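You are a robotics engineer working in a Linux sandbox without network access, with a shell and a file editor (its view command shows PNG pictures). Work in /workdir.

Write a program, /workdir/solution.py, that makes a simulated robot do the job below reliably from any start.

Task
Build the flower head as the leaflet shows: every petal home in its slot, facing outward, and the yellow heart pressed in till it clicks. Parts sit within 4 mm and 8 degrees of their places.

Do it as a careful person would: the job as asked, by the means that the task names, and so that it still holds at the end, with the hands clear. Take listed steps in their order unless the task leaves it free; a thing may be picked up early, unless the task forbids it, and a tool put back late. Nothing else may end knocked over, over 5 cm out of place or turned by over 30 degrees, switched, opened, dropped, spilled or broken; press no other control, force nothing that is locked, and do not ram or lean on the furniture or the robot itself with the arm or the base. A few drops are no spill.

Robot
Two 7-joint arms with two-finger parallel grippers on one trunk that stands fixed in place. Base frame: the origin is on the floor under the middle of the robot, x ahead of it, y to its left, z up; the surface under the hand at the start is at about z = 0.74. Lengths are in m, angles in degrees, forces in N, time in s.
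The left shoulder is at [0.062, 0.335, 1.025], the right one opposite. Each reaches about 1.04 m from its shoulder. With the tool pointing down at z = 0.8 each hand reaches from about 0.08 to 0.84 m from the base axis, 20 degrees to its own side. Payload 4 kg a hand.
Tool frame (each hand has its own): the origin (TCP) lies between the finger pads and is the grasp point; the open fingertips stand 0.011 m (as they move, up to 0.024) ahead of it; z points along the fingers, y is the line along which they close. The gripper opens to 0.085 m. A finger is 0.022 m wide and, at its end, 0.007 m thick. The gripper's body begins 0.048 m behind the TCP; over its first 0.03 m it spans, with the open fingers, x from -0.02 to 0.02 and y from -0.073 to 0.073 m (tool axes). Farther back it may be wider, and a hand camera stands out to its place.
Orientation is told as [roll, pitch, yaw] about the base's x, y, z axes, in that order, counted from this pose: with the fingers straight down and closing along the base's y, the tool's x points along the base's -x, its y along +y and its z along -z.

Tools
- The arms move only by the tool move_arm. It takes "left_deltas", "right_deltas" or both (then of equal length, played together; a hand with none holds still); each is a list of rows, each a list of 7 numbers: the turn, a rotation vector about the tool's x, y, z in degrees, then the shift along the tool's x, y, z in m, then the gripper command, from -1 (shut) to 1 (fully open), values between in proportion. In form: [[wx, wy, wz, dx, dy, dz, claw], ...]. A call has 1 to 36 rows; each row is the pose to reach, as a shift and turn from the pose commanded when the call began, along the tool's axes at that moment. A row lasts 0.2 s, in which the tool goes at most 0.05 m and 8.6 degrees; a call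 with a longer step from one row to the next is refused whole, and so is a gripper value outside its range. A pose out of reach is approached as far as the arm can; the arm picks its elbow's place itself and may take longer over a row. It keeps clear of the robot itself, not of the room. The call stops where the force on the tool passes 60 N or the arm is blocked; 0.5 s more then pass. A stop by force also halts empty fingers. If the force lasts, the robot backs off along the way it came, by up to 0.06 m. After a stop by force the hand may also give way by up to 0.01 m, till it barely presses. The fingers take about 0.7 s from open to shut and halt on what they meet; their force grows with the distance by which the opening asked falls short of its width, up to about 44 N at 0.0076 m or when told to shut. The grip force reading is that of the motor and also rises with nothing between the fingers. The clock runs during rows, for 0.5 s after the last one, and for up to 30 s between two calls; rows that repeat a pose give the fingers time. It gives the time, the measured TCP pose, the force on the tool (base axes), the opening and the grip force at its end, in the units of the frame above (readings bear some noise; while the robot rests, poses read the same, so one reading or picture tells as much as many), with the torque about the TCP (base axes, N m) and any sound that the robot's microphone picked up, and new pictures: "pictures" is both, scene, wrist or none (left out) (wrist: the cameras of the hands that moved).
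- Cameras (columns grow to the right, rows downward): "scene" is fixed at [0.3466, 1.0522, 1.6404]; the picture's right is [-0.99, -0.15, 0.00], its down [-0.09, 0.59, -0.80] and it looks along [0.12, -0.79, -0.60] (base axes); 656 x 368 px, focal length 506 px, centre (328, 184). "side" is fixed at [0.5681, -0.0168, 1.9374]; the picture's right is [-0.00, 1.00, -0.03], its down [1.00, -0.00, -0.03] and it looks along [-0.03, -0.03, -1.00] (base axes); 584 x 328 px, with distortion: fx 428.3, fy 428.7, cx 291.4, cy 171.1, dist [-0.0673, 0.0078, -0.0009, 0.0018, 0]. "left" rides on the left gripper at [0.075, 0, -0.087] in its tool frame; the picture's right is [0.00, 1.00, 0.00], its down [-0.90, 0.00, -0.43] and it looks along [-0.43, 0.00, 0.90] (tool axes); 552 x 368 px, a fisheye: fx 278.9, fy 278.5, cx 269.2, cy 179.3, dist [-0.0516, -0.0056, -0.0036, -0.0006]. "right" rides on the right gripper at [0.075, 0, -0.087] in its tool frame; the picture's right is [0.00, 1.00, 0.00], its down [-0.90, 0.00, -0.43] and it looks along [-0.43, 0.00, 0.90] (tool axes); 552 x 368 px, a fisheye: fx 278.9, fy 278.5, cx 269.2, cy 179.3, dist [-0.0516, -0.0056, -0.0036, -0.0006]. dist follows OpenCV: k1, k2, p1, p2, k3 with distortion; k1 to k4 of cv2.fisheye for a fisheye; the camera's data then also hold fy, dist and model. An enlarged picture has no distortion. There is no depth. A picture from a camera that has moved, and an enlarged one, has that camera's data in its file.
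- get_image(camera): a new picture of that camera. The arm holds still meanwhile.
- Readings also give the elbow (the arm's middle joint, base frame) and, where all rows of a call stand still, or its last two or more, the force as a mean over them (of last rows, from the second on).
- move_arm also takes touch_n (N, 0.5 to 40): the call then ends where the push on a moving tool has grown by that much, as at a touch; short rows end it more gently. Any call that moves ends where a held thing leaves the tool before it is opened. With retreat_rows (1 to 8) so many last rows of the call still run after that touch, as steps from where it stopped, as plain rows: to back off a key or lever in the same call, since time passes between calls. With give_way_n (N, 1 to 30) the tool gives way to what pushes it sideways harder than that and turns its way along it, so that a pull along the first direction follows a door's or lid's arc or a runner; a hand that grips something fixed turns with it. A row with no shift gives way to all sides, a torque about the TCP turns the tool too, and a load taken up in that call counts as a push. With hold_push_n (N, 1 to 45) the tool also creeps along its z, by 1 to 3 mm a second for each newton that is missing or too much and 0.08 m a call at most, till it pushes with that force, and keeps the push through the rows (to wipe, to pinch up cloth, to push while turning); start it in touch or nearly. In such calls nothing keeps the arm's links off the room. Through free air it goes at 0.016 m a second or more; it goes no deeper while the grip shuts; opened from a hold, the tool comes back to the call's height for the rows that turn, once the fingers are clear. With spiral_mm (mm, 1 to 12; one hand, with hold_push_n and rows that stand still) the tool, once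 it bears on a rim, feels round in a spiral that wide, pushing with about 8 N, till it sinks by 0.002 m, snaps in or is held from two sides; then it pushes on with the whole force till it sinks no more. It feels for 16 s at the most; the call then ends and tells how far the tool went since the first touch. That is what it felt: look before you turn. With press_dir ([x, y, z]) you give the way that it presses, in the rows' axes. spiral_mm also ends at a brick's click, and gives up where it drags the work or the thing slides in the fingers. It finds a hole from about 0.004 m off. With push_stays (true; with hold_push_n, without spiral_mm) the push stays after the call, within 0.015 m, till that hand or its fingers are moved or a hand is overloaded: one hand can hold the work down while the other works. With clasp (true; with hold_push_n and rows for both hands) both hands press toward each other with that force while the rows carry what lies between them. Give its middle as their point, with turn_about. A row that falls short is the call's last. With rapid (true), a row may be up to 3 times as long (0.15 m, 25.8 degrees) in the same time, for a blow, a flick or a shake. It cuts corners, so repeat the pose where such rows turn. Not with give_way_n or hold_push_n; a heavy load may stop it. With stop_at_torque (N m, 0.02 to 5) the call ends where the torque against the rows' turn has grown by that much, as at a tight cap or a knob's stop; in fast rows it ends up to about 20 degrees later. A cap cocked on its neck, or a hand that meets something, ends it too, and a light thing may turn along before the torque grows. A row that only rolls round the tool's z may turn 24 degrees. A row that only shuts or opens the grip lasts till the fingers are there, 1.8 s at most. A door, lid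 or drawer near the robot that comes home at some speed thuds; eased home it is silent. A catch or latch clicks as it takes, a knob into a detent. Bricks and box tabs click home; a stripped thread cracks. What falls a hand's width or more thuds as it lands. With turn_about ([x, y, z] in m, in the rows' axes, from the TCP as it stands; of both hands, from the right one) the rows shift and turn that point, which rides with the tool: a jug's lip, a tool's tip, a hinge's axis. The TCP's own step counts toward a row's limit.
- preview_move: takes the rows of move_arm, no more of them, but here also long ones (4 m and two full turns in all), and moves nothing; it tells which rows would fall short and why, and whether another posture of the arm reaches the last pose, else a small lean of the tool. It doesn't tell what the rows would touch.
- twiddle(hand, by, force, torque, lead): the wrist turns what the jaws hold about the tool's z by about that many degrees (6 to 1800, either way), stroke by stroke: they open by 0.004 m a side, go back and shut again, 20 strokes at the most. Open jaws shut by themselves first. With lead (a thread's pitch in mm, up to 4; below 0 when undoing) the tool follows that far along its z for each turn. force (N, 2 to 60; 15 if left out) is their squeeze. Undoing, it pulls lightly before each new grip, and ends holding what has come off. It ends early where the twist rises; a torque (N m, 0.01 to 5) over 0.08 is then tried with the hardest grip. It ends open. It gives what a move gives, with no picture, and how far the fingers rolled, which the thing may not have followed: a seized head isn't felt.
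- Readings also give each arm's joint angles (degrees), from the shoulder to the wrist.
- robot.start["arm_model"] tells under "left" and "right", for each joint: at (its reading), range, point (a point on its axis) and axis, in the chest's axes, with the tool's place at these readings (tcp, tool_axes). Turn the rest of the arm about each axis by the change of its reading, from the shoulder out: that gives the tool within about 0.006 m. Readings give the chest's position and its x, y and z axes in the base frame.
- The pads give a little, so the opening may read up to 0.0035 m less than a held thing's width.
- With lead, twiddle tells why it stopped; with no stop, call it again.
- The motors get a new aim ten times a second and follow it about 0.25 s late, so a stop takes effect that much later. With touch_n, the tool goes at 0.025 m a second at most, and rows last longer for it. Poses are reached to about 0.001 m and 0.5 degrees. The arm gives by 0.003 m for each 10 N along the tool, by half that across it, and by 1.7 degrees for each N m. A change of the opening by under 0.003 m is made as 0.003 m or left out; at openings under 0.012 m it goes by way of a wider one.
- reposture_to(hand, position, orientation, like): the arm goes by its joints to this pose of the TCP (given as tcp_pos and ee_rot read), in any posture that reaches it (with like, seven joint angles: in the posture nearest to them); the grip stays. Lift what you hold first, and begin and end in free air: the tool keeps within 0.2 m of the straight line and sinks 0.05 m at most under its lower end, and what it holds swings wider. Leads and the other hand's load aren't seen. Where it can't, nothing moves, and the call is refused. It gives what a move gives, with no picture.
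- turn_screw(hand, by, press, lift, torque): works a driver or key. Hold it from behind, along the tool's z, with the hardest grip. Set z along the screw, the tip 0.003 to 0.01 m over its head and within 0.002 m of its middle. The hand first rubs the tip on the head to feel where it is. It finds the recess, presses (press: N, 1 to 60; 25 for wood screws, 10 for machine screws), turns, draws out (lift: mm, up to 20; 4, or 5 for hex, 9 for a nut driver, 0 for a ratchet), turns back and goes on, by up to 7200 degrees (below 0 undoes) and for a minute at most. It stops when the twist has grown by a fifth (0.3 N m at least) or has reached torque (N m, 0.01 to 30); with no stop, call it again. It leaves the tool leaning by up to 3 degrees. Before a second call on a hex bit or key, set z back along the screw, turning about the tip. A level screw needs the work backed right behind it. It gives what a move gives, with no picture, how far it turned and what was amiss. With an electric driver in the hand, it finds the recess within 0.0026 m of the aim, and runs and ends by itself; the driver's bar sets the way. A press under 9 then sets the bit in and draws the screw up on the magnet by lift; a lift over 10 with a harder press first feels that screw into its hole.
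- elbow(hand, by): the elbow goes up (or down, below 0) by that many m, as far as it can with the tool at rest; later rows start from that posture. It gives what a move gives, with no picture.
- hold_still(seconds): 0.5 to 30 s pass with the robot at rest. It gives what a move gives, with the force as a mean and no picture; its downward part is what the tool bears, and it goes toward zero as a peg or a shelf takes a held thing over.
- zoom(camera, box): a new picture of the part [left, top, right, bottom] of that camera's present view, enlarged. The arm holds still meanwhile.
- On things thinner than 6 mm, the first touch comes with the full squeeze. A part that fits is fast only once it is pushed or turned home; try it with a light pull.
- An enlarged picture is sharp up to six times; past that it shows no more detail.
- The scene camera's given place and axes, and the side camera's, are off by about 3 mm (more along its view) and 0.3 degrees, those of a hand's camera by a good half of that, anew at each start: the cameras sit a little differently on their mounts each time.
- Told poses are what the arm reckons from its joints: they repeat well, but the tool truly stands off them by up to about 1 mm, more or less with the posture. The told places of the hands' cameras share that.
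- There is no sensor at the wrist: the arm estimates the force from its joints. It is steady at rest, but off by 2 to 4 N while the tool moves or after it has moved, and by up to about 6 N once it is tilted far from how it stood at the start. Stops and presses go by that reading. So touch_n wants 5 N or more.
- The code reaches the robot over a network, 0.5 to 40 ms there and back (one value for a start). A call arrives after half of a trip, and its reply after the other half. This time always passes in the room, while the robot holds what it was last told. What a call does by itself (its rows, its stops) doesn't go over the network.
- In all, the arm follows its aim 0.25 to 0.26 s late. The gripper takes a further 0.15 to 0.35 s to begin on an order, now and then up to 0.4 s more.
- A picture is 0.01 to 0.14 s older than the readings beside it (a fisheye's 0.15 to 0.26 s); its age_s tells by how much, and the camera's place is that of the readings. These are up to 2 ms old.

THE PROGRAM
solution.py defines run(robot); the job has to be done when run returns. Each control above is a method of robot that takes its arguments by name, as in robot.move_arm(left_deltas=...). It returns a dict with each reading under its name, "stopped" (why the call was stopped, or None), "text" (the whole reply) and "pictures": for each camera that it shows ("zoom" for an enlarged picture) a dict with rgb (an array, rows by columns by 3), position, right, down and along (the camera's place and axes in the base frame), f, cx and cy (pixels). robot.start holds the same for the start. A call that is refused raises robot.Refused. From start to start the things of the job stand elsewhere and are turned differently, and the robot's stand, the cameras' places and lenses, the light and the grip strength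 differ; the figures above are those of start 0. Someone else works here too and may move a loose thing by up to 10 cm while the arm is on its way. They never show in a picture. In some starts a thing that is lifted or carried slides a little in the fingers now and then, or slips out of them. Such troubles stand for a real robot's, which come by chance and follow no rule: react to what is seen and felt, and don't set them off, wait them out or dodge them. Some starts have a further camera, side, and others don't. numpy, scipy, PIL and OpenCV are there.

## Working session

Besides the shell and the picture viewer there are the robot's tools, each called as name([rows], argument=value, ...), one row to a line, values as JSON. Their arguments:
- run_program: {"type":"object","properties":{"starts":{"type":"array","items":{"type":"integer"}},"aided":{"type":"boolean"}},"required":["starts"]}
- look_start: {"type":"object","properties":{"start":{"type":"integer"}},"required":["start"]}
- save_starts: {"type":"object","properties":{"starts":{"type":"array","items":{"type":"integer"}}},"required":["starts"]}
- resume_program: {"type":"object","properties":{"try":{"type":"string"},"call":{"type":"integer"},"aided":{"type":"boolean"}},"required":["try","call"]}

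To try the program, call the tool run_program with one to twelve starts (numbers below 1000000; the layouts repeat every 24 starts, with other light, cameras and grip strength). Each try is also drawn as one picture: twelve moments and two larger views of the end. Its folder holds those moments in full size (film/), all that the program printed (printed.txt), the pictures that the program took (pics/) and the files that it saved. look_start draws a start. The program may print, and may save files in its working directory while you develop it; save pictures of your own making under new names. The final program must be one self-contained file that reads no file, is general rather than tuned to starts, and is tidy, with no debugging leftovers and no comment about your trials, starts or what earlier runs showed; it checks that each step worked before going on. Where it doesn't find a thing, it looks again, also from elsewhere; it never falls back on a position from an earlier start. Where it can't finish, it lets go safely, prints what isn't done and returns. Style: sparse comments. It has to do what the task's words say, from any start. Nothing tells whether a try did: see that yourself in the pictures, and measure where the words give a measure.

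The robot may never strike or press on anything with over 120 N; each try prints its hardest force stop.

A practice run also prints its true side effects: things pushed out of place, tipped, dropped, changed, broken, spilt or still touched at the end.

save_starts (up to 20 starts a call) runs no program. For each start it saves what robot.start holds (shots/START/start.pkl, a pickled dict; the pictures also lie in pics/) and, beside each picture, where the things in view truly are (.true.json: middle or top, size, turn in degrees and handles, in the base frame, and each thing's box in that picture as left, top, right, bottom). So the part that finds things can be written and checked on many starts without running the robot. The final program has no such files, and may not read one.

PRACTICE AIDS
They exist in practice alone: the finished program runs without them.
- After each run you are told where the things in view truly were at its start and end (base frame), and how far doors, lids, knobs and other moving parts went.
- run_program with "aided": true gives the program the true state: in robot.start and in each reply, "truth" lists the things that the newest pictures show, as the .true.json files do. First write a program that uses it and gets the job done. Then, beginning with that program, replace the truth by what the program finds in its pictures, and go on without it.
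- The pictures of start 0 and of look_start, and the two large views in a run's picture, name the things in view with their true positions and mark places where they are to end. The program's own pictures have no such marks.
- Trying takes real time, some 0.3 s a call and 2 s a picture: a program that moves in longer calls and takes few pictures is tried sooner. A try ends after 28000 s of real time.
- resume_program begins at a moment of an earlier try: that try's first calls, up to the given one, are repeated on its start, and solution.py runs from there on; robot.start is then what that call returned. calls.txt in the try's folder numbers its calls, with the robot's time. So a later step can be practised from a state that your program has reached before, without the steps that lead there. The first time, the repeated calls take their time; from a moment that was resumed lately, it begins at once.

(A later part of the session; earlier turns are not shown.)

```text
[676] laid
[676] PICK left small petal False block 0 0 62 [7.5 0.  3. ] 3.1 True
[694] hover True 0.91 55.0 [-0.1 -0.1 -0.2  0.8 -0.2  0.3]
[699] in [ 0.3 -0.7 -0. ]
[712] PICK right heart False head 20 0 61 [ 0.   0.  -1.5] 1.6 True
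[731] hover True 0.85 176.0 [ 0.8 -0.   1.7 -0.7 -0.3  7. ]
[735] NOT IN [ 0.9  0.2 13.2]
[742] hover True 0.9 169.0 [ 0.4 -0.7  0.1 -0.1 -0.2  1.5]
[747] press 17 False
[748] press 25 True
[748] in [0.2 0.5 0.3]
[763] The flower head is built.
cpu 157 calls 765 refused 0

start 74: the program ran to its end; ended at 1530 s after 745 calls; force stops 0; side effects: none; picture: runs/035_start74/film.png
truly, at the start (base frame, m): flower hub middle [0.402, 0.077, 0.792], turned 55.0 degrees; large flower petal middle [0.347, 0.381, 0.774], turned -90.0 degrees; large flower petal middle [0.46, 0.381, 0.774], turned -90.0 degrees; large flower petal middle [0.573, 0.381, 0.774], turned -90.0 degrees; large flower petal middle [0.347, 0.287, 0.774], turned -90.0 degrees; large flower petal middle [0.46, 0.287, 0.774], turned -90.0 degrees; large flower petal middle [0.744, 0.291, 0.744], turned -8.0 degrees; large flower petal middle [0.573, 0.193, 0.774], turned -90.0 degrees; medium flower petal middle [0.485, -0.21, 0.783], turned -90.0 degrees; medium flower petal middle [0.311, -0.098, 0.747], turned -22.0 degrees; medium flower petal middle [0.485, -0.388, 0.783], turned -90.0 degrees; medium flower petal middle [0.585, -0.21, 0.783], turned -90.0 degrees; medium flower petal middle [0.585, -0.299, 0.783], turned -90.0 degrees; medium flower petal middle [0.585, -0.388, 0.783], turned -90.0 degrees; small flower petal middle [0.419, -0.134, 0.751], turned -163.0 degrees; small flower petal middle [0.278, -0.241, 0.747], turned 131.0 degrees
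truly, at the end (base frame, m): flower hub middle [0.401, 0.076, 0.792], turned 56.0 degrees; large flower petal middle [0.436, 0.166, 0.833], turned 69.0 degrees; large flower petal middle [0.305, 0.091, 0.833], turned 171.0 degrees; large flower petal middle [0.352, 0.16, 0.833], turned 120.0 degrees; large flower petal middle [0.408, -0.021, 0.833], turned -86.0 degrees; large flower petal middle [0.494, 0.104, 0.833], turned 17.0 degrees; large flower petal middle [0.33, 0.01, 0.833], turned -137.0 degrees; large flower petal middle [0.481, 0.021, 0.833], turned -34.0 degrees; medium flower petal middle [0.433, 0.01, 0.849], turned -64.0 degrees; medium flower petal middle [0.474, 0.071, 0.849], turned -4.0 degrees; medium flower petal middle [0.36, 0.015, 0.849], turned -124.0 degrees; medium flower petal middle [0.327, 0.081, 0.849], turned 176.0 degrees; medium flower petal middle [0.369, 0.142, 0.849], turned 116.0 degrees; medium flower petal middle [0.442, 0.137, 0.849], turned 56.0 degrees; small flower petal middle [0.354, 0.074, 0.861], turned -178.0 degrees; small flower petal middle [0.437, 0.104, 0.861], turned 38.0 degrees
[-1.1 -0.   0.7  0.1  0.8 -0.3]
[291] in [-0.2  0.6 -0.5]
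[295] PICK left large petal True block -10 0 11 [7.5 0.  0. ] 2.0 True
[310] hover True 0.8 97.0 [-0.8  0.1  1.9 -0.2  0.6  0.4]
[315] in [ 0.   0.4 -0.6]
[319] PICK left large petal True block -10 0 12 [7.5 0.  1.5] 1.9 True
[334] hover True 0.96 91.0 [-0.8 -0.1  1.6 -0.1  0.1  0.4]
[339] in [-0.2 -0.   0.2]
[352] PICK right medium petal False block 0 4 42 [7.5 0.  0. ] 3.7 True
[373] hover True 0.94 105.0 [ 0.6  0.1  1.  -0.9  0.3  0.1]
[378] in [ 0.1  0.3 -0.3]
[382] PICK right medium petal True block -10 0 12 [7.5 0.  1.5] 2.1 True
[397] hover True 0.78 79.0 [-0.5  0.   1.2  0.7  0.8  0.1]
[402] in [ 0.2  0.5 -0.3]
[406] PICK right medium petal True block -10 0 12 [7.5 0.  1.5] 2.1 True
[423] hover True 0.94 70.0 [0.3 0.  1.3 0.3 0.9 0.1]
[428] in [ 0.1 -0.1  0. ]
[432] PICK right medium petal True block -10 0 12 [7.5 0.  1.5] 2.1 True
[447] hover True 0.9 133.0 [ 0.5 -0.   1.8 -0.7  0.8  0.7]
[452] in [0.4 0.6 0.9]
[456] PICK right medium petal True block -10 0 12 [7.5 0.  1.5] 2.1 True
[473] hover True 0.91 119.0 [-0.4  0.   0.1  0.2  0.3 -0.1]
[478] in [ 0.4  0.2 -0.5]
[482] PICK right medium petal True block 0 0 2 [7.5 0.  0. ] 2.7 True
[499] hover True 0.93 129.0 [ 0.6 -0.  -0.2  0.7  0.1 -0.2]
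[504] in [ 0.5 -0.3 -0.7]
[517] PICK right small petal False block 0 0 53 [7.5 0.  3. ] 1.6 True
[536] hover True 0.98 47.0 [ 0.4  0.1  0.1 -0.1 -0.1 -0.3]
[541] in [-0.   0.3 -0.5]
[545] PICK left small petal False block 10 0 52 [6.  0.  1.5] 2.5 True
[566] hover True 0.9 105.0 [ 0.7  0.  -0.4  0.2  0.1  0.2]
[571] in [ 0.   0.2 -0.1]
[575] PICK right small petal False block 10 0 56 [7.5 0.  0. ] 5.4 True
[595] hover True 0.83 127.0 [ 1.4 -0.4 -0.2  0.3 -1.7 -1.2]
[600] in [ 1.5  0.5 -0.5]
[604] PICK left small petal False block 20 0 47 [6. 0. 0.] 6.3 True
[625] hover True 0.94 127.0 [ 7.  -0.2 -2.8  0.3 -2.4  0.8]
[630] in [ 0.1 -0.5 -0.4]
[634] PICK right small petal False block 90 0 17 [-1.5  0.   1.5] 5.1 False
[664] laid
[664] PICK right small petal False block 0 0 62 [7.5 0.  3. ] 3.0 True
[681] hover True 0.93 28.0 [ 1.5  0.   0.9 -0.1 -1.9  0. ]
[686] in [ 0.1  0.1 -0.4]
[699] PICK left heart False head 20 0 60 [ 0.   0.  -1.5] 2.2 True
[722] hover True 0.99 164.0 [ 0.8 -0.5 -1.  -1.1 -0.3  5.5]
[727] press 17 False
[728] press 25 True
[728] in [-0.2 -0.4 -0.5]
[741]    home? True (3, 0) 3 0.49 [  0.1   0.3   2.2  -0.6   0.1 169.3]
[741] The flower head is built.
cpu 166 calls 745 refused 1

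start 75: the program ran to its end; ended at 1444 s after 684 calls; force stops 0; side effects: none; picture: runs/035_start75/film.png
truly, at the start (base frame, m): flower hub middle [0.594, 0.0, 0.792], turned 134.0 degrees; large flower petal middle [0.502, 0.409, 0.744], turned 171.0 degrees; large flower petal middle [0.66, 0.331, 0.774], turned -90.0 degrees; large flower petal middle [0.769, 0.379, 0.754], turned -149.0 degrees; large flower petal middle [0.547, 0.237, 0.774], turned -90.0 degrees; large flower petal middle [0.66, 0.237, 0.774], turned -90.0 degrees; large flower petal middle [0.773, 0.237, 0.774], turned -90.0 degrees; large flower petal middle [0.773, 0.143, 0.774], turned -90.0 degrees; medium flower petal middle [0.685, -0.26, 0.783], turned -90.0 degrees; medium flower petal middle [0.685, -0.349, 0.783], turned -90.0 degrees; medium flower petal middle [0.584, -0.548, 0.742], turned -96.0 degrees; medium flower petal middle [0.785, -0.26, 0.783], turned -90.0 degrees; medium flower petal middle [0.785, -0.349, 0.783], turned -90.0 degrees; medium flower petal middle [0.785, -0.438, 0.783], turned -90.0 degrees; small flower petal middle [0.598, -0.262, 0.79], turned -90.0 degrees; small flower petal middle [0.723, -0.495, 0.747], turned -32.0 degrees
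truly, at the end (base frame, m): flower hub middle [0.592, -0.004, 0.792], turned 133.0 degrees; large flower petal middle [0.64, -0.088, 0.833], turned -60.0 degrees; large flower petal middle [0.557, -0.094, 0.833], turned -111.0 degrees; large flower petal middle [0.511, 0.051, 0.833], turned 146.0 degrees; large flower petal middle [0.584, 0.093, 0.833], turned 94.0 degrees; large flower petal middle [0.499, -0.032, 0.833], turned -163.0 degrees; large flower petal middle [0.663, 0.062, 0.833], turned 43.0 degrees; large flower petal middle [0.688, -0.018, 0.833], turned -9.0 degrees; medium flower petal middle [0.52, -0.02, 0.849], turned -167.0 degrees; medium flower petal middle [0.642, -0.057, 0.849], turned -47.0 degrees; medium flower petal middle [0.57, -0.074, 0.849], turned -107.0 degrees; medium flower petal middle [0.542, 0.05, 0.849], turned 133.0 degrees; medium flower petal middle [0.613, 0.067, 0.849], turned 73.0 degrees; medium flower petal middle [0.663, 0.013, 0.849], turned 13.0 degrees; small flower petal middle [0.583, -0.049, 0.861], turned -101.0 degrees; small flower petal middle [0.572, 0.038, 0.861], turned 115.0 degrees
7] PICK left large petal True block -10 0 12 [7.5 0.  1.5] 1.8 True
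[232] hover True 0.95 125.0 [ 0.2 -0.3  1.6  0.3  0.4  0.1]
[237] in [ 0.2 -0.5 -0.1]
[241] PICK left large petal True block 0 4 4 [ 7.5  0.  -1.5] 3.5 True
[256] hover True 0.96 90.0 [ 0.   0.   0.7 -1.8  1.1  0.2]
[261] in [ 0.8 -0.2  0.1]
[265] PICK left large petal True block 10 8 11 [ 3.  0. -3.] 4.2 True
[282] hover True 0.98 114.0 [-0.2 -0.1  1.7 -1.2  0.6 -0.5]
[287] in [ 0.4 -0.5  0.4]
[302] PICK right medium petal False block 0 0 48 [7.5 0.  0. ] 3.3 True
[321] hover True 0.98 86.0 [-0.1  0.9  0.1  0.  -0.2  0.1]
[326] in [ 0.7 -0.1 -0.3]
[330] PICK right medium petal True block -10 0 12 [7.5 0.  1.5] 2.1 True
[345] hover True 0.95 116.0 [ 0.2  0.   1.2 -0.3 -0.2  0.3]
[350] in [ 0.4  0.  -0.4]
[354] PICK right medium petal True block -10 0 12 [7.5 0.  1.5] 2.1 True
[369] hover True 0.86 57.0 [ 1.   0.1  1.3  0.7  0.4 -0.2]
[374] in [ 0.7 -0.3  0.1]
[378] PICK right medium petal True block -10 4 13 [9. 0. 0.] 3.7 True
[395] hover True 0.92 142.0 [-0.2 -0.   0.7 -1.2 -0.  -0.1]
[400] in [ 0.2 -0.4 -0. ]
[404] PICK right medium petal True block 0 8 8 [7.5 0.  0. ] 3.8 True
[421] hover True 0.96 112.0 [ 0.8 -0.  -0.2 -1.2 -0.1  0.2]
[426] in [ 0.2  0.1 -0.3]
[430] PICK right medium petal True block 0 8 8 [7.5 0.  0. ] 4.5 True
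[447] hover True 0.94 125.0 [ 1.  -0.1 -0.3 -1.1 -0.2 -0.3]
[452] in [ 1.  -0.1 -0. ]
[467] PICK right small petal False block 10 0 31 [6.  0.  1.5] 2.3 True
[484] hover True 0.9 59.0 [ 1.  -0.  -0.1  0.1  0.1  0.1]
[489] in [ 0.  -0.3 -0. ]
[493] PICK right small petal False block 0 0 62 [7.5 0.  3. ] 2.0 True
[510] hover True 0.99 78.0 [ 1.2  0.   0.6  0.  -0.6  0.1]
[515] in [ 0.6  0.1 -0.2]
[519] PICK right small petal True block 0 0 3 [7.5 0.  3. ] 1.5 True
[536] hover True 0.91 34.0 [-0.3  0.   0.7  0.  -1.2 -0. ]
[541] in [ 0.6  0.1 -0.2]
[545] PICK left small petal False block 20 8 48 [6. 0. 0.] 5.8 True
[565] hover True 0.98 40.0 [-0.3  0.  -0.1 -0.2 -2.8 -0. ]
[570] in [ 0.1  0.  -0.3]
[574] PICK right small petal False block 75 0 8 [0.  0.  1.5] 3.9 False
[602] laid
[602] PICK right small petal False block 0 0 62 [7.5 0.  3. ] 2.9 True
[623] hover True 0.95 124.0 [ 2.3 -0.1 -0.2  0.  -0.1  0.5]
[628] in [-0.3  0.6 -0.2]
[643] PICK left heart False head 30 0 51 [-1.5  0.  -3. ] 2.3 True
[662] hover True 0.98 183.0 [ 0.1  0.7  0.   0.3 -0.4  4.6]
[667] press 17 True
[667] in [ 1.4 -0.2 -0.8]
[682] The flower head is built.
cpu 111 calls 684 refused 1

start 76: the program ran to its end; ended at 1507 s after 730 calls; force stops 0; side effects: none; picture: runs/035_start76/film.png
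truly, at the start (base frame, m): flower hub middle [0.466, -0.062, 0.792], turned -131.0 degrees; large flower petal middle [0.481, 0.363, 0.758], turned -103.0 degrees; large flower petal middle [0.61, 0.331, 0.774], turned -90.0 degrees; large flower petal middle [0.723, 0.331, 0.774], turned -90.0 degrees; large flower petal middle [0.497, 0.237, 0.774], turned -90.0 degrees; large flower petal middle [0.61, 0.237, 0.774], turned -90.0 degrees; large flower petal middle [0.872, 0.264, 0.744], turned 57.0 degrees; large flower petal middle [0.723, 0.143, 0.774], turned -90.0 degrees; medium flower petal middle [0.635, -0.26, 0.783], turned -90.0 degrees; medium flower petal middle [0.635, -0.349, 0.783], turned -90.0 degrees; medium flower petal middle [0.635, -0.438, 0.783], turned -90.0 degrees; medium flower petal middle [0.735, -0.26, 0.783], turned -90.0 degrees; medium flower petal middle [0.735, -0.349, 0.783], turned -90.0 degrees; medium flower petal middle [0.735, -0.438, 0.783], turned -90.0 degrees; small flower petal middle [0.567, -0.279, 0.751], turned -26.0 degrees; small flower petal middle [0.634, -0.14, 0.751], turned 64.0 degrees
truly, at the end (base frame, m): flower hub middle [0.465, -0.064, 0.792], turned -131.0 degrees; large flower petal middle [0.468, 0.033, 0.833], turned 88.0 degrees; large flower petal middle [0.369, -0.082, 0.833], turned -169.0 degrees; large flower petal middle [0.419, -0.15, 0.833], turned -118.0 degrees; large flower petal middle [0.543, -0.007, 0.833], turned 36.0 degrees; large flower petal middle [0.391, -0.001, 0.833], turned 139.0 degrees; large flower petal middle [0.503, -0.153, 0.833], turned -67.0 degrees; large flower petal middle [0.558, -0.09, 0.833], turned -15.0 degrees; medium flower petal middle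 [0.489, -0.134, 0.849], turned -71.0 degrees; medium flower petal middle [0.417, -0.12, 0.849], turned -131.0 degrees; medium flower petal middle [0.537, -0.078, 0.849], turned -11.0 degrees; medium flower petal middle [0.392, -0.051, 0.849], turned 169.0 degrees; medium flower petal middle [0.441, 0.005, 0.849], turned 109.0 degrees; medium flower petal middle [0.513, -0.009, 0.849], turned 49.0 degrees; small flower petal middle [0.475, -0.109, 0.861], turned -77.0 degrees; small flower petal middle [0.511, -0.068, 0.861], turned -5.0 degrees
ver True 0.95 95.0 [0.2 0.1 0.6 0.4 0.  0.5]
[235] in [ 1.4 -0.7  2.6]
[239] PICK left large petal False block 60 15 31 [0. 0. 3.] 7.3 False
[267] laid
[267] PICK left large petal False block 30 0 1 [-4.5  0.   0. ] 2.5 True
[285] hover True 0.93 128.0 [-2.7  0.2  1.  -0.1  0.5 -0.2]
[290] in [-0.2  0.5 -0.1]
[306] PICK right medium petal True block -10 0 12 [7.5 0.  1.5] 2.1 True
[325] hover True 0.97 65.0 [ 0.6  0.4  1.  -0.3  0.3  0.2]
[330] in [-0.2 -0.4 -0. ]
[334] PICK right medium petal True block -10 0 12 [7.5 0.  1.5] 2.1 True
[351] hover True 0.94 69.0 [-0.7  0.2  0.9 -0.7  0.3  0.3]
[356] in [-0.1  0.6 -0. ]
[360] PICK right medium petal True block -10 0 12 [7.5 0.  1.5] 2.1 True
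[375] hover True 0.21 84.0 [ 0.2  0.   1.3 -0.7  1.2  0. ]
[380] in [0.6 0.5 0.3]
[384] PICK right medium petal True block -10 0 12 [7.5 0.  1.5] 2.1 True
[399] hover True 0.9 130.0 [-1.5  0.  -3.1  0.5  2.2  0.3]
[404] in [0.5 0.3 0. ]
[408] PICK right medium petal True block -10 0 12 [7.5 0.  1.5] 2.1 True
[425] hover True 0.93 132.0 [ 0.3 -0.2  1.  -0.6 -0.7 -0.4]
[430] in [ 0.   0.  -0.4]
[434] PICK right medium petal True block 0 0 2 [7.5 0.  0. ] 2.7 True
[451] hover True 0.93 123.0 [-0.4 -0.1  0.8 -0.   0.4  0.1]
[456] in [ 0.2  0.4 -0.4]
[469] PICK left small petal False block 10 0 58 [6.  0.  1.5] 3.9 True
[490] hover True 0.93 132.0 [ 6.3 -0.1 -4.4  0.4 -3.1  1.6]
[495] in [ 0.2  0.1 -0.2]
[499] PICK left small petal False block 0 4 62 [7.5 0.  3. ] 3.1 True
[518] hover True 0.94 88.0 [ 1.3 -0.  -3.5  0.3  0.7 -0.1]
[523] in [ 1.  -0.9  2.7]
[527] PICK right small petal False block 0 8 60 [ 7.5  0.  -1.5] 7.6 True
[548] hover True 0.94 106.0 [ 3.9  0.   0.1 -0.8 -1.5  0. ]
[553] in [0.2 0.3 0.9]
[557] PICK right small petal False block 75 8 16 [6. 0. 0.] 9.0 False
[586] laid
[586] PICK right small petal False block 0 0 62 [7.5 0.  3. ] 3.1 True
[602] hover True 0.97 29.0 [ 0.3 -0.   1.1 -0.  -0.3  0. ]
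[607] in [-0.5  0.6  0.4]
[611] PICK right small petal False block 75 15 21 [-3.  0.  0.] 9.8 False
[642] laid
[642] PICK right small petal False block 0 0 62 [7.5 0.  3. ] 3.0 True
[662] hover False 0.54 83.0 [0. 0. 0. 0. 0. 0.]
[668] hover True 0.91 121.0 [ 0.5 -0.   0.9 -0.3 -0.2 -0.4]
[673] in [-0.3 -1.1  0.1]
[686] PICK right heart False head 20 0 61 [ 0.   0.  -1.5] 1.8 True
[707] hover True 0.98 157.0 [-1.2  0.2  3.3  0.2 -0.6  6.7]
[712] press 17 False
[713] press 25 True
[713] in [0.1 0.2 0.5]
[726] The flower head is built.
cpu 154 calls 730 refused 2

start 77: the program ran to its end; ended at 1460 s after 637 calls; force stops 0; side effects: none; picture: runs/035_start77/film.png
truly, at the start (base frame, m): flower hub middle [0.482, 0.039, 0.792], turned -18.0 degrees; large flower petal middle [0.389, 0.379, 0.774], turned -91.0 degrees; large flower petal middle [0.502, 0.377, 0.774], turned -91.0 degrees; large flower petal middle [0.69, 0.406, 0.744], turned -62.0 degrees; large flower petal middle [0.387, 0.285, 0.774], turned -91.0 degrees; large flower petal middle [0.5, 0.283, 0.774], turned -91.0 degrees; large flower petal middle [0.613, 0.281, 0.774], turned -91.0 degrees; large flower petal middle [0.612, 0.187, 0.774], turned -91.0 degrees; medium flower petal middle [0.517, -0.215, 0.783], turned -91.0 degrees; medium flower petal middle [0.516, -0.304, 0.783], turned -91.0 degrees; medium flower petal middle [0.515, -0.393, 0.783], turned -91.0 degrees; medium flower petal middle [0.617, -0.216, 0.783], turned -91.0 degrees; medium flower petal middle [0.616, -0.305, 0.783], turned -91.0 degrees; medium flower petal middle [0.615, -0.394, 0.783], turned -91.0 degrees; small flower petal middle [0.347, -0.093, 0.749], turned -177.0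 degrees; small flower petal middle [0.409, -0.485, 0.747], turned -95.0 degrees
truly, at the end (base frame, m): flower hub middle [0.481, 0.037, 0.792], turned -15.0 degrees; large flower petal middle [0.578, 0.033, 0.833], turned -3.0 degrees; large flower petal middle [0.396, 0.083, 0.833], turned 152.0 degrees; large flower petal middle [0.392, -0.001, 0.833], turned -157.0 degrees; large flower petal middle [0.545, 0.11, 0.833], turned 49.0 degrees; large flower petal middle [0.464, 0.133, 0.833], turned 100.0 degrees; large flower petal middle [0.456, -0.056, 0.833], turned -105.0 degrees; large flower petal middle [0.538, -0.041, 0.833], turned -54.0 degrees; medium flower petal middle [0.552, 0.018, 0.849], turned -15.0 degrees; medium flower petal middle [0.5, -0.034, 0.849], turned -75.0 degrees; medium flower petal middle [0.429, -0.014, 0.849], turned -135.0 degrees; medium flower petal middle [0.41, 0.057, 0.849], turned 165.0 degrees; medium flower petal middle [0.462, 0.109, 0.849], turned 105.0 degrees; medium flower petal middle [0.534, 0.089, 0.849], turned 45.0 degrees; small flower petal middle [0.517, 0.066, 0.861], turned 39.0 degrees; small flower petal middle [0.465, 0.081, 0.861], turned 111.0 degrees
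3 91.0 [-0.5 -0.1  0.9  0.3  0.3  0.1]
[195] in [ 0.1  0.3 -0.4]
[199] PICK left large petal True block -10 0 12 [7.5 0.  1.5] 1.7 True
[216] hover True 0.94 88.0 [-1.5  0.   0.2 -0.3  2.2  0. ]
[221] in [ 0.2  0.1 -0.2]
[225] PICK left large petal True block -10 0 12 [7.5 0.  1.5] 1.8 True
[242] hover True 0.99 80.0 [-1.   0.1  1.2 -0.8  0.3  0.2]
[247] in [-0.4  0.2 -0.2]
[251] PICK left large petal True block -10 0 12 [7.5 0.  1.5] 1.8 True
[268] hover True 0.99 77.0 [ 0.5  0.1  1.5 -0.4  0.2  0. ]
[273] in [ 0.2 -0.8  0.1]
[286] PICK right medium petal True block -10 0 12 [7.5 0.  1.5] 2.1 True
[305] hover True 0.94 103.0 [-0.2  0.1  0.8  0.2  0.6  0.1]
[310] in [-0.1  0.1 -0.1]
[314] PICK right medium petal True block -10 0 12 [7.5 0.  1.5] 2.1 True
[329] hover True 0.96 67.0 [ 0.2  0.1  0.3 -0.1  0.6  0.3]
[334] in [ 0.2  0.1 -0.1]
[338] PICK right medium petal True block -10 0 12 [7.5 0.  1.5] 2.1 True
[355] hover True 0.95 81.0 [ 0.5  0.1  0.7 -0.3  0.7  0.4]
[360] in [0.3 0.3 0.3]
[364] PICK right medium petal True block -10 0 12 [7.5 0.  1.5] 2.1 True
[379] hover True 0.96 115.0 [-0.5  0.1  0.6  0.8  1.1  0.2]
[384] in [-0.1  0.7 -0.2]
[388] PICK right medium petal True block -10 0 12 [7.5 0.  1.5] 2.1 True
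[405] hover True 0.93 130.0 [-1.3  0.1 -2.8  0.1  4.4  0. ]
[410] in [ 0.6  0.4 -0.2]
[414] PICK right medium petal True block 0 0 2 [7.5 0.  0. ] 2.9 True
[431] hover True 0.96 112.0 [-1.3 -0.   0.7 -0.6 -0.5  0.7]
[436] in [ 0.1 -0.5 -0.2]
[451] PICK right small petal False block 10 0 58 [6.  0.  1.5] 2.5 True
[469] hover True 0.79 114.0 [ 2.1 -0.3  0.1  0.1  0.1  0.2]
[474] in [0.4 0.9 0.2]
[478] PICK right small petal False block 0 0 3 [7.5 0.  0. ] 4.0 True
[493] hover True 0.93 57.0 [ 0.8  0.   0.2  0.3  0.1 -0. ]
[498] in [ 0.4  0.2 -0.7]
[502] PICK right small petal True block 0 0 3 [7.5 0.  3. ] 1.5 True
[520] hover True 0.76 63.0 [ 0.6  0.  -0.1 -0.1  0.4 -0.2]
[525] in [-0.8  0.3 -0. ]
[529] PICK right small petal False block 10 4 43 [9. 0. 3.] 4.2 True
[547] hover True 0.93 120.0 [0.6 0.1 1.1 0.  0.2 1. ]
[552] in [0.1 0.8 0.4]
[556] PICK left small petal False block 10 8 55 [7.5 0.  3. ] 5.1 True
[577] hover True 0.97 64.0 [ 0.1 -0.1  0.   0.7 -1.4  0.7]
[582] in [-0.1 -0.4 -0.2]
[595] PICK right heart False head 20 0 60 [ 1.5  0.  -1.5] 1.8 True
[614] hover True 0.95 177.0 [ 0.8  0.7  0.  -0.2  0.1 -5.8]
[619] press 17 False
[620] press 25 True
[620] in [ 0.2  0.5 -0.4]
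[635] The flower head is built.
cpu 123 calls 637 refused 0

start 78: the program did not end by itself; ended at 139 s after 63 calls; force stops 0; side effects: none; picture: runs/035_start78/film.png
truly, at the start (base frame, m): flower hub middle [0.483, 0.104, 0.792], turned -134.0 degrees; large flower petal middle [0.397, 0.481, 0.774], turned -90.0 degrees; large flower petal middle [0.51, 0.481, 0.774], turned -90.0 degrees; large flower petal middle [0.623, 0.481, 0.774], turned -90.0 degrees; large flower petal middle [0.397, 0.387, 0.774], turned -90.0 degrees; large flower petal middle [0.51, 0.387, 0.774], turned -90.0 degrees; large flower petal middle [0.623, 0.387, 0.774], turned -90.0 degrees; large flower petal middle [0.786, 0.372, 0.744], turned -3.0 degrees; medium flower petal middle [0.535, -0.111, 0.783], turned -90.0 degrees; medium flower petal middle [0.535, -0.2, 0.783], turned -90.0 degrees; medium flower petal middle [0.535, -0.289, 0.783], turned -90.0 degrees; medium flower petal middle [0.753, -0.255, 0.742], turned -98.0 degrees; medium flower petal middle [0.635, -0.2, 0.783], turned -90.0 degrees; medium flower petal middle [0.635, -0.289, 0.783], turned -90.0 degrees; small flower petal middle [0.448, -0.113, 0.79], turned -90.0 degrees; small flower petal middle [0.33, -0.319, 0.747], turned -101.0 degrees
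truly, at the end (base frame, m): flower hub middle [0.483, 0.104, 0.792], turned -134.0 degrees; large flower petal middle [0.397, 0.481, 0.774], turned -90.0 degrees; large flower petal middle [0.51, 0.481, 0.774], turned -90.0 degrees; large flower petal middle [0.623, 0.481, 0.774], turned -90.0 degrees; large flower petal middle [0.397, 0.387, 0.774], turned -90.0 degrees; large flower petal middle [0.51, 0.387, 0.774], turned -90.0 degrees; large flower petal middle [0.623, 0.387, 0.774], turned -90.0 degrees; large flower petal middle [0.786, 0.372, 0.744], turned -3.0 degrees; medium flower petal middle [0.535, -0.111, 0.783], turned -90.0 degrees; medium flower petal middle [0.535, -0.2, 0.783], turned -90.0 degrees; medium flower petal middle [0.535, -0.289, 0.783], turned -90.0 degrees; medium flower petal middle [0.753, -0.255, 0.742], turned -98.0 degrees; medium flower petal middle [0.635, -0.2, 0.783], turned -90.0 degrees; medium flower petal middle [0.635, -0.289, 0.783], turned -90.0 degrees; small flower petal middle [0.448, -0.113, 0.79], turned -90.0 degrees; small flower petal middle [0.33, -0.319, 0.747], turned -101.0 degrees

start 79: the program ran to its end; ended at 1842 s after 737 calls; force stops 0; side effects: none; picture: runs/035_start79/film.png
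truly, at the start (base frame, m): flower hub middle [0.584, 0.031, 0.792], turned 29.0 degrees; large flower petal middle [0.419, 0.408, 0.75], turned -97.0 degrees; large flower petal middle [0.56, 0.381, 0.774], turned -90.0 degrees; large flower petal middle [0.673, 0.381, 0.774], turned -90.0 degrees; large flower petal middle [0.447, 0.287, 0.774], turned -90.0 degrees; large flower petal middle [0.56, 0.287, 0.774], turned -90.0 degrees; large flower petal middle [0.673, 0.287, 0.774], turned -90.0 degrees; large flower petal middle [0.673, 0.193, 0.774], turned -90.0 degrees; medium flower petal middle [0.585, -0.21, 0.783], turned -90.0 degrees; medium flower petal middle [0.585, -0.299, 0.783], turned -90.0 degrees; medium flower petal middle [0.585, -0.388, 0.783], turned -90.0 degrees; medium flower petal middle [0.685, -0.21, 0.783], turned -90.0 degrees; medium flower petal middle [0.685, -0.299, 0.783], turned -90.0 degrees; medium flower petal middle [0.685, -0.388, 0.783], turned -90.0 degrees; small flower petal middle [0.397, -0.185, 0.749], turned -80.0 degrees; small flower petal middle [0.532, -0.171, 0.759], turned -4.0 degrees
truly, at the end (base frame, m): flower hub middle [0.581, 0.033, 0.792], turned 29.0 degrees; large flower petal middle [0.544, -0.056, 0.833], turned -113.0 degrees; large flower petal middle [0.576, 0.13, 0.833], turned 93.0 degrees; large flower petal middle [0.628, -0.052, 0.833], turned -61.0 degrees; large flower petal middle [0.654, 0.097, 0.833], turned 42.0 degrees; large flower petal middle [0.502, 0.089, 0.833], turned 145.0 degrees; large flower petal middle [0.488, 0.006, 0.833], turned -164.0 degrees; large flower petal middle [0.677, 0.016, 0.833], turned -10.0 degrees; medium flower petal middle [0.517,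 -0.003, 0.849], turned -151.0 degrees; medium flower petal middle [0.58, -0.04, 0.849], turned -91.0 degrees; medium flower petal middle [0.518, 0.071, 0.849], turned 149.0 degrees; medium flower petal middle [0.644, -0.005, 0.849], turned -31.0 degrees; medium flower petal middle [0.582, 0.107, 0.849], turned 89.0 degrees; medium flower petal middle [0.645, 0.069, 0.849], turned 29.0 degrees; small flower petal middle [0.587, 0.079, 0.861], turned 83.0 degrees; small flower petal middle [0.549, -0.001, 0.861], turned -133.0 degrees
ICK left large petal True block 0 0 2 [ 7.5  0.  -1.5] 2.2 True
[240] hover True 0.93 91.0 [0.2 0.1 1.1 0.2 0.7 0.1]
[245] in [ 0.1 -0.   0.4]
[249] PICK left large petal True block 0 0 2 [ 7.5  0.  -1.5] 2.3 True
[266] hover True 0.97 103.0 [-0.3  0.   1.4  0.5  0.1  0.3]
[271] in [ 0.  0. -0.]
[286] PICK right medium petal True block -10 0 12 [7.5 0.  1.5] 2.1 True
[305] hover True 0.87 132.0 [ 0.2  0.1  0.5 -0.8  0.8  0.6]
[310] in [0.3 0.3 0.3]
[314] PICK right medium petal True block -10 0 12 [7.5 0.  1.5] 2.1 True
[329] hover True 0.84 76.0 [ 0.5  0.1  0.1 -0.6  1.4  0.2]
[334] in [ 0.4 -0.3 -0.2]
[338] PICK right medium petal True block -10 0 12 [7.5 0.  1.5] 2.1 True
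[355] hover True 0.91 117.0 [-0.7  0.2  0.   0.6  0.6 -0.1]
[360] in [ 0.8  0.3 -0.4]
[364] PICK right medium petal True block 0 0 2 [7.5 0.  0. ] 2.4 True
[379] hover True 0.87 79.0 [-0.1 -0.   0.4  0.5  0.1 -0.1]
[384] in [ 0.3  0.4 -0.4]
[388] PICK right medium petal True block 0 0 2 [7.5 0.  0. ] 2.5 True
[405] hover True 0.91 129.0 [-1.5 -0.1  0.4  0.2  0.1  0.1]
[410] in [ 0.9 -0.4 -0.8]
[414] PICK right medium petal True block 0 0 2 [7.5 0.  0. ] 4.6 True
[429] hover True 0.8 84.0 [-0.8 -0.1  0.7  0.6  0.4 -0.4]
[434] in [ 0.4  0.2 -0.1]
[449] PICK right small petal False block 10 0 57 [6.  0.  1.5] 2.4 True
[468] hover True 0.9 93.0 [ 0.3 -0.2 -0.2  0.1 -0.1 -0.3]
[473] in [ 0.1 -0.2 -0.4]
[477] PICK left small petal False block 10 0 52 [6.  0.  1.5] 2.3 True
[497] hover True 0.97 124.0 [0.9 0.3 1.1 0.7 0.  1.4]
[502] in [-0.1  0.4 -0.4]
[506] PICK right small petal False block 75 0 1 [0.  0.  1.5] 4.4 False
[537] laid
[537] PICK left small petal False block 0 0 62 [7.5 0.  3. ] 2.8 True
[558] hover True 0.93 96.0 [ 0.6 -0.   1.1  0.3 -0.1  0.1]
[563] in [-0.2 -0.  -0.2]
[567] PICK right small petal False block 75 0 28 [-4.5  0.   0. ] 5.9 False
[598] laid
[598] PICK right small petal False block 0 4 62 [7.5 0.  3. ] 3.6 True
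[617] hover True 0.92 106.0 [ 0.2  0.1 -0.1  0.6  0.8 -0.2]
[622] in [ 0.4 -0.5 -0.2]
[626] PICK left small petal False block 15 28 49 [ 6.   0.  -1.5] 15.1 False
[658] laid
[658] PICK left small petal False block 0 0 62 [7.5 0.  3. ] 2.8 True
[676] hover True 0.96 95.0 [ 0.9 -0.  -0.2 -0.1  0.2  0. ]
[681] in [ 0.3  0.3 -0.6]
[696] PICK left heart False head 20 8 58 [ 0.   0.  -1.5] 3.3 True
[715] hover True 0.95 158.0 [ 1.7  5.7  0.   6.3 -0.3  3.6]
[720] press 17 True
[720] in [ 0.2 -0.4 -0.1]
[735] The flower head is built.
cpu 123 calls 737 refused 0

start 80: the program ran to its end; ended at 2018 s after 844 calls; force stops 0; side effects: none; picture: runs/035_start80/film.png
truly, at the start (base frame, m): flower hub middle [0.522, -0.005, 0.792], turned -15.0 degrees; large flower petal middle [0.497, 0.436, 0.774], turned -90.0 degrees; large flower petal middle [0.61, 0.436, 0.774], turned -90.0 degrees; large flower petal middle [0.723, 0.435, 0.774], turned -90.0 degrees; large flower petal middle [0.496, 0.342, 0.774], turned -90.0 degrees; large flower petal middle [0.609, 0.342, 0.774], turned -90.0 degrees; large flower petal middle [0.722, 0.341, 0.774], turned -90.0 degrees; large flower petal middle [0.721, 0.247, 0.774], turned -90.0 degrees; medium flower petal middle [0.631, -0.156, 0.783], turned -90.0 degrees; medium flower petal middle [0.63, -0.245, 0.783], turned -90.0 degrees; medium flower petal middle [0.63, -0.334, 0.783], turned -90.0 degrees; medium flower petal middle [0.731, -0.157, 0.783], turned -90.0 degrees; medium flower petal middle [0.73, -0.246, 0.783], turned -90.0 degrees; medium flower petal middle [0.778, -0.359, 0.743], turned 63.0 degrees; small flower petal middle [0.544, -0.157, 0.79], turned -90.0 degrees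; small flower petal middle [0.543, -0.237, 0.79], turned -90.0 degrees
truly, at the end (base frame, m): flower hub middle [0.52, -0.006, 0.792], turned -15.0 degrees; large flower petal middle [0.502, 0.089, 0.833], turned 101.0 degrees; large flower petal middle [0.496, -0.1, 0.833], turned -105.0 degrees; large flower petal middle [0.617, -0.009, 0.833], turned -2.0 degrees; large flower petal middle [0.583, 0.067, 0.833], turned 50.0 degrees; large flower petal middle [0.434, 0.039, 0.833], turned 152.0 degrees; large flower petal middle [0.431, -0.046, 0.833], turned -156.0 degrees; large flower petal middle [0.578, -0.084, 0.833], turned -53.0 degrees; medium flower petal middle [0.539, -0.077, 0.849], turned -75.0 degrees; medium flower petal middle [0.591, -0.025, 0.849], turned -15.0 degrees; medium flower petal middle [0.468, -0.059, 0.849], turned -135.0 degrees; medium flower petal middle [0.449, 0.012, 0.849], turned 165.0 degrees; medium flower petal middle [0.501, 0.064, 0.849], turned 105.0 degrees; medium flower petal middle [0.572, 0.046, 0.849], turned 45.0 degrees; small flower petal middle [0.474, -0.009, 0.861], turned -177.0 degrees; small flower petal middle [0.559, -0.031, 0.861], turned -33.0 degrees
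True
[333] hover True 0.99 68.0 [ 2.4  0.1  0.3 -0.1  0.1 -0.1]
[338] in [-0.3  0.  -0.2]
[342] PICK right medium petal True block -10 0 13 [7.5 0.  1.5] 2.1 True
[357] hover True 0.86 102.0 [ 0.2  0.   0.5 -0.2  1.1  0.3]
[362] in [ 0.2 -0.3 -0.1]
[366] PICK right medium petal True block -10 0 12 [7.5 0.  1.5] 2.1 True
[383] hover True 0.97 98.0 [ 0.1  0.   0.7 -0.1 -0.3 -0.1]
[388] in [-0.2  0.5 -0.7]
[392] PICK right medium petal True block -10 0 12 [9. 0. 0.] 2.3 True
[410] hover True 0.93 76.0 [-1.2  0.   1.1 -1.4  0.2 -0. ]
[415] in [ 0.1  0.6 -0. ]
[419] PICK right medium petal True block -10 0 12 [7.5 0.  1.5] 2.1 True
[434] hover True 0.91 126.0 [-1.2 -0.   0.2 -0.6  0.9 -0.2]
[439] in [-0.2  0.  -0.6]
[443] PICK right medium petal False block 75 0 29 [-4.5  0.   1.5] 10.9 False
[474] laid
[474] PICK right medium petal False block 0 0 47 [7.5 0.  0. ] 3.7 True
[493] hover True 0.96 110.0 [ 1.  -0.   1.2  0.5  0.  -0.2]
[498] in [ 0.3 -0.   0. ]
[513] PICK right small petal False block 10 0 52 [6.  0.  1.5] 2.3 True
[530] hover True 0.95 123.0 [ 0.3  0.2  0.8 -0.3  0.1 -0. ]
[535] in [-0.   0.2  0. ]
[539] PICK right small petal True block 0 0 3 [7.5 0.  1.5] 2.3 True
[556] hover True 0.93 55.0 [-0.1  0.  -0.2 -0.6  0.3 -0.4]
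[561] in [ 0.1  0.3 -0.4]
[565] PICK right small petal True block 0 0 3 [ 7.5  0.  -1.5] 3.0 True
[584] hover True 0.88 67.0 [ 0.6  0.   1.  -0.2  0.3 -0.1]
[589] in [-0.6  0.5 -0.1]
[593] PICK right small petal False block 60 0 8 [0. 0. 0.] 11.1 False
[623] laid
[623] PICK right small petal False block 10 4 52 [7.5 0.  3. ] 4.1 True
[642] hover True 0.77 113.0 [ 0.6  0.1 -0.5 -0.5 -0.7 -0.8]
[647] in [ 0.2  0.8 -0.5]
[651] PICK right small petal False blade -15 0 50 [0. 0. 3.] 16.7 False
[657] Setback: the small petal isn't where it was.
[699] unexplained [] missing []
[699] found {3: 1, 2: 1} [(3, [549.0, 221.0, 762.0], [-171.0, 0.0, 79.0]), (2, [437.0, -283.0, 753.0], [117.0, -1.0, -91.0])]
[699] PICK right small petal False blade 0 0 49 [0. 0. 3.] 18.1 False
[731] laid
[731] PICK right small petal False block 10 4 52 [7.5 0.  3. ] 4.2 True
[753] hover True 0.97 73.0 [ 0.5  0.   0.6 -0.2  0.2  0.6]
[758] in [ 0.3 -0.   0.1]
[773] PICK left heart False head 75 0 4 [ 0.  0. -3.] 2.8 False
[801] laid
[801] PICK left heart False head 30 0 50 [-3.  0. -3.] 2.4 True
[822] hover True 0.97 175.0 [ 0.5  0.4  0.2 -0.4 -0.1  2.4]
[827] press 17 True
[827] in [ 0.4 -1.4 -0.2]
[842] The flower head is built.
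cpu 199 calls 844 refused 3

start 81: the program ran to its end; ended at 1565 s after 769 calls; force stops 0; side effects: none; picture: runs/035_start81/film.png
truly, at the start (base frame, m): flower hub middle [0.455, 0.149, 0.792], turned -99.0 degrees; large flower petal middle [0.347, 0.481, 0.774], turned -90.0 degrees; large flower petal middle [0.46, 0.481, 0.774], turned -90.0 degrees; large flower petal middle [0.573, 0.481, 0.774], turned -90.0 degrees; large flower petal middle [0.347, 0.387, 0.774], turned -90.0 degrees; large flower petal middle [0.46, 0.387, 0.774], turned -90.0 degrees; large flower petal middle [0.769, 0.386, 0.744], turned -60.0 degrees; large flower petal middle [0.573, 0.293, 0.774], turned -90.0 degrees; medium flower petal middle [0.485, -0.111, 0.783], turned -90.0 degrees; medium flower petal middle [0.485, -0.2, 0.783], turned -90.0 degrees; medium flower petal middle [0.485, -0.289, 0.783], turned -90.0 degrees; medium flower petal middle [0.585, -0.111, 0.783], turned -90.0 degrees; medium flower petal middle [0.585, -0.2, 0.783], turned -90.0 degrees; medium flower petal middle [0.655, -0.293, 0.742], turned 87.0 degrees; small flower petal middle [0.281, 0.171, 0.747], turned 123.0 degrees; small flower petal middle [0.319, -0.358, 0.747], turned -99.0 degrees
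truly, at the end (base frame, m): flower hub middle [0.451, 0.145, 0.792], turned -99.0 degrees; large flower petal middle [0.458, 0.048, 0.833], turned -86.0 degrees; large flower petal middle [0.355, 0.16, 0.833], turned 171.0 degrees; large flower petal middle [0.404, 0.229, 0.833], turned 119.0 degrees; large flower petal middle [0.544, 0.173, 0.833], turned 17.0 degrees; large flower petal middle [0.488, 0.235, 0.833], turned 68.0 degrees; large flower petal middle [0.379, 0.08, 0.833], turned -138.0 degrees; large flower petal middle [0.531, 0.089, 0.833], turned -35.0 degrees; medium flower petal middle [0.44, 0.072, 0.849], turned -99.0 degrees; medium flower petal middle [0.508, 0.098, 0.849], turned -39.0 degrees; medium flower petal middle [0.383, 0.118, 0.849], turned -159.0 degrees; medium flower petal middle [0.394, 0.191, 0.849], turned 141.0 degrees; medium flower petal middle [0.52, 0.171, 0.849], turned 21.0 degrees; medium flower petal middle [0.463, 0.217, 0.849], turned 81.0 degrees; small flower petal middle [0.431, 0.103, 0.861], turned -117.0 degrees; small flower petal middle [0.484, 0.112, 0.861], turned -45.0 degrees
 [-0.3 -0.   1.  -0.2  0.6  0.5]
[271] in [-0.1 -0.3 -0.2]
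[275] PICK left large petal True block -10 0 12 [7.5 0.  1.5] 1.7 True
[290] hover True 0.99 79.0 [ 1.1  0.   1.4  0.1  0.9 -0.1]
[295] in [ 0.3  0.4 -0.6]
[299] PICK left large petal True block -10 0 12 [7.5 0.  1.5] 1.7 True
[314] hover True 0.99 87.0 [ 0.3  0.   1.  -0.6  0.4  0.2]
[319] in [-0.3 -0.4 -0.1]
[333] PICK right medium petal True block -10 0 12 [7.5 0.  1.5] 2.1 True
[352] hover True 0.88 72.0 [-0.8  0.1  1.2 -0.7  0.3  0.1]
[357] in [ 0.   0.2 -0.1]
[361] PICK right medium petal True block -10 0 12 [7.5 0.  1.5] 2.1 True
[378] hover True 0.93 76.0 [ 0.6  0.   0.5 -0.   0.8 -0.6]
[383] in [-0.3 -0.1 -0.6]
[387] PICK right medium petal True block -10 0 13 [7.5 0.  1.5] 2.2 True
[404] hover True 0.95 79.0 [-0.7 -0.   0.5 -1.1  0.2  0.2]
[409] in [-0.   0.9  0.1]
[413] PICK right medium petal True block -10 0 12 [7.5 0.  1.5] 2.4 True
[430] hover True 0.93 132.0 [-0.1 -0.   1.  -0.5  0.4 -0. ]
[435] in [ 0.   0.7 -0.3]
[439] PICK right medium petal True block 0 0 2 [7.5 0.  0. ] 2.6 True
[456] hover True 0.85 144.0 [-0.1  0.  -0.3  0.  -0.7  1.3]
[461] in [ 0.3  0.7 -0.5]
[465] PICK right medium petal False block -15 28 62 [ 9.   0.  -1.5] 15.6 False
[496] laid
[496] PICK right medium petal False block 0 0 47 [7.5 0.  0. ] 4.2 True
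[513] hover True 0.91 127.0 [ 0.3 -0.1  0.1  0.7  0.4  0.6]
[518] in [-0.1  0.5 -0.5]
[533] PICK right small petal False block 10 0 57 [6.  0.  1.5] 2.8 True
[552] hover True 0.9 63.0 [ 1.6 -0.  -0.3  0.  -0.1 -0.2]
[557] in [-0.1 -0.2 -0.6]
[561] PICK left small petal False block 0 0 62 [7.5 0.  3. ] 2.1 True
[586] hover True 0.88 40.0 [ 1.3 -0.2  0.1  0.  -0.4 -0. ]
[591] in [ 0.2  0.6 -0.3]
[595] PICK left small petal False block 0 0 62 [9. 0. 6.] 3.0 True
[616] hover True 0.95 106.0 [-0.5  0.  -1.   0.4  0.3  0.6]
[621] in [-0.1  0.3  0.2]
[625] PICK right small petal False block 20 8 49 [6. 0. 0.] 5.7 True
[645] hover True 0.92 112.0 [ 1.6 -0.2  0.6  0.2 -0.1  0.9]
[650] in [ 0.  -0.2 -0.4]
[657] PICK left small petal False block 15 8 48 [-7.5  0.   4.5] 8.7 False
[691] laid
[691] PICK left small petal False block 0 0 62 [7.5 0.  3. ] 2.9 True
[708] hover True 0.89 84.0 [-0.   0.1 -0.7 -0.1  0.3 -0.3]
[713] in [ 0.7 -0.5  0.1]
[726] PICK right heart False head 20 0 61 [ 0.   0.  -1.5] 1.7 True
[746] hover True 0.99 177.0 [ 0.7 -1.   0.6 -0.5 -0.2 -5.6]
[751] press 17 True
[751] in [0.1 0.4 0. ]
[766] The flower head is built.
cpu 148 calls 769 refused 2

start 83: the program ran to its end; ended at 1466 s after 710 calls; force stops 0; side effects: none; picture: runs/035_start83/film.png
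truly, at the start (base frame, m): flower hub middle [0.418, 0.061, 0.792], turned -82.0 degrees; large flower petal middle [0.387, 0.448, 0.748], turned -19.0 degrees; large flower petal middle [0.51, 0.381, 0.774], turned -90.0 degrees; large flower petal middle [0.623, 0.381, 0.774], turned -90.0 degrees; large flower petal middle [0.397, 0.287, 0.774], turned -90.0 degrees; large flower petal middle [0.51, 0.287, 0.774], turned -90.0 degrees; large flower petal middle [0.623, 0.287, 0.774], turned -90.0 degrees; large flower petal middle [0.623, 0.193, 0.774], turned -90.0 degrees; medium flower petal middle [0.535, -0.21, 0.783], turned -90.0 degrees; medium flower petal middle [0.535, -0.299, 0.783], turned -90.0 degrees; medium flower petal middle [0.535, -0.388, 0.783], turned -90.0 degrees; medium flower petal middle [0.635, -0.21, 0.783], turned -90.0 degrees; medium flower petal middle [0.635, -0.299, 0.783], turned -90.0 degrees; medium flower petal middle [0.635, -0.388, 0.783], turned -90.0 degrees; small flower petal middle [0.371, -0.07, 0.751], turned 75.0 degrees; small flower petal middle [0.481, -0.242, 0.755], turned -48.0 degrees
truly, at the end (base frame, m): flower hub middle [0.415, 0.058, 0.792], turned -82.0 degrees; large flower petal middle [0.423, 0.155, 0.833], turned 86.0 degrees; large flower petal middle [0.45, -0.032, 0.833], turned -69.0 degrees; large flower petal middle [0.508, 0.029, 0.833], turned -17.0 degrees; large flower petal middle [0.495, 0.112, 0.833], turned 34.0 degrees; large flower petal middle [0.366, -0.026, 0.833], turned -120.0 degrees; large flower petal middle [0.319, 0.044, 0.833], turned -172.0 degrees; large flower petal middle [0.344, 0.124, 0.833], turned 137.0 degrees; medium flower petal middle [0.484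, 0.031, 0.849], turned -22.0 degrees; medium flower petal middle [0.473, 0.104, 0.849], turned 38.0 degrees; medium flower petal middle [0.426, -0.015, 0.849], turned -82.0 degrees; medium flower petal middle [0.357, 0.012, 0.849], turned -142.0 degrees; medium flower petal middle [0.405, 0.131, 0.849], turned 98.0 degrees; medium flower petal middle [0.347, 0.085, 0.849], turned 158.0 degrees; small flower petal middle [0.456, 0.037, 0.861], turned -28.0 degrees; small flower petal middle [0.448, 0.09, 0.861], turned 44.0 degrees
 large petal True block -10 0 12 [6.  0.  1.5] 2.5 True
[273] hover True 0.96 80.0 [-0.1 -0.   0.4 -0.   0.9 -0.6]
[278] in [ 0.2 -0.1 -0.8]
[282] PICK left large petal True block -10 0 12 [7.5 0.  1.5] 1.6 True
[297] hover True 0.99 103.0 [-0.9  0.   1.3  0.4  0.2 -0. ]
[302] in [ 0.5 -0.2 -0.3]
[306] PICK left large petal True block -10 0 12 [7.5 0.  1.5] 1.7 True
[321] hover True 0.92 101.0 [-0.  -0.   0.9  1.  -0.6 -0.3]
[326] in [ 0.1  0.3 -0.6]
[339] PICK right medium petal True block -10 0 12 [7.5 0.  1.5] 2.1 True
[358] hover True 0.95 94.0 [-0.2  0.1  0.6  0.5  0.4 -0.1]
[363] in [-0.2 -0.1  0.1]
[367] PICK right medium petal True block -10 0 12 [7.5 0.  1.5] 2.1 True
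[382] hover True 0.98 56.0 [ 0.5 -0.   1.   0.5  0.4 -0.2]
[387] in [ 0.  -0.  -0.2]
[391] PICK right medium petal True block -10 0 12 [7.5 0.  1.5] 2.1 True
[408] hover True 0.95 85.0 [ 0.6 -0.   1.1  0.2  0.4 -0.2]
[413] in [0.3 0.  0.5]
[417] PICK right medium petal True block -10 0 12 [7.5 0.  1.5] 2.1 True
[434] hover True 0.92 140.0 [ 1.4  0.1  0.7  1.3 -0.1 -0.3]
[439] in [ 0.6  1.  -0.4]
[443] PICK right medium petal True block -10 0 12 [7.5 0.  1.5] 2.1 True
[458] hover True 0.93 86.0 [ 1.1 -0.1  0.1 -0.1 -0.6 -0.2]
[463] in [-0.1  0.1 -0.9]
[467] PICK right medium petal True block -10 0 12 [ 7.5  0.  -3. ] 4.9 True
[484] hover True 0.92 130.0 [ 0.  -0.   1.   2.7  0.1  0.4]
[489] in [ 0.7 -0.5  0.3]
[502] PICK right small petal False block 10 0 57 [6.  0.  1.5] 2.5 True
[518] hover True 0.99 95.0 [ 2.1 -0.   0.7  0.4 -0.5  1. ]
[523] in [ 0.3 -0.1 -0. ]
[527] PICK right small petal False block 0 0 62 [7.5 0.  3. ] 2.0 True
[546] hover True 0.91 66.0 [ 1.5 -0.   0.7 -0.3  0.   0. ]
[551] in [ 0.3  0.  -0.5]
[555] PICK right small petal False block 10 0 52 [7.5 0.  3. ] 3.5 True
[571] hover True 0.81 109.0 [ 2.5 -0.1  0.8 -0.8 -0.4 -1.4]
[576] in [ 0.5  0.3 -0.4]
[580] PICK right small petal False block 0 0 57 [9. 0. 3.] 5.8 True
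[597] hover True 0.92 25.0 [-0.7  0.   0.7  0.  -0.6  0. ]
[602] in [ 0.5  0.9 -0.2]
[606] PICK left small petal False block 75 0 35 [3.  0.  1.5] 5.4 False
[637] laid
[637] PICK left small petal False block 0 0 62 [7.5 0.  3. ] 2.9 True
[655] hover True 0.81 63.0 [-0.3 -0.4  0.4  0.2 -0.2  0.5]
[660] in [-0.  -0.6 -0.8]
[673] PICK left heart False head 20 0 61 [ 0.   0.  -1.5] 1.7 True
[688] hover True 0.99 168.0 [ 1.6  0.5 -2.2  0.2 -0.4  7.3]
[693] press 17 True
[693] in [-0.1 -0.1 -0.1]
[706] The flower head is built.
cpu 155 calls 710 refused 0
```

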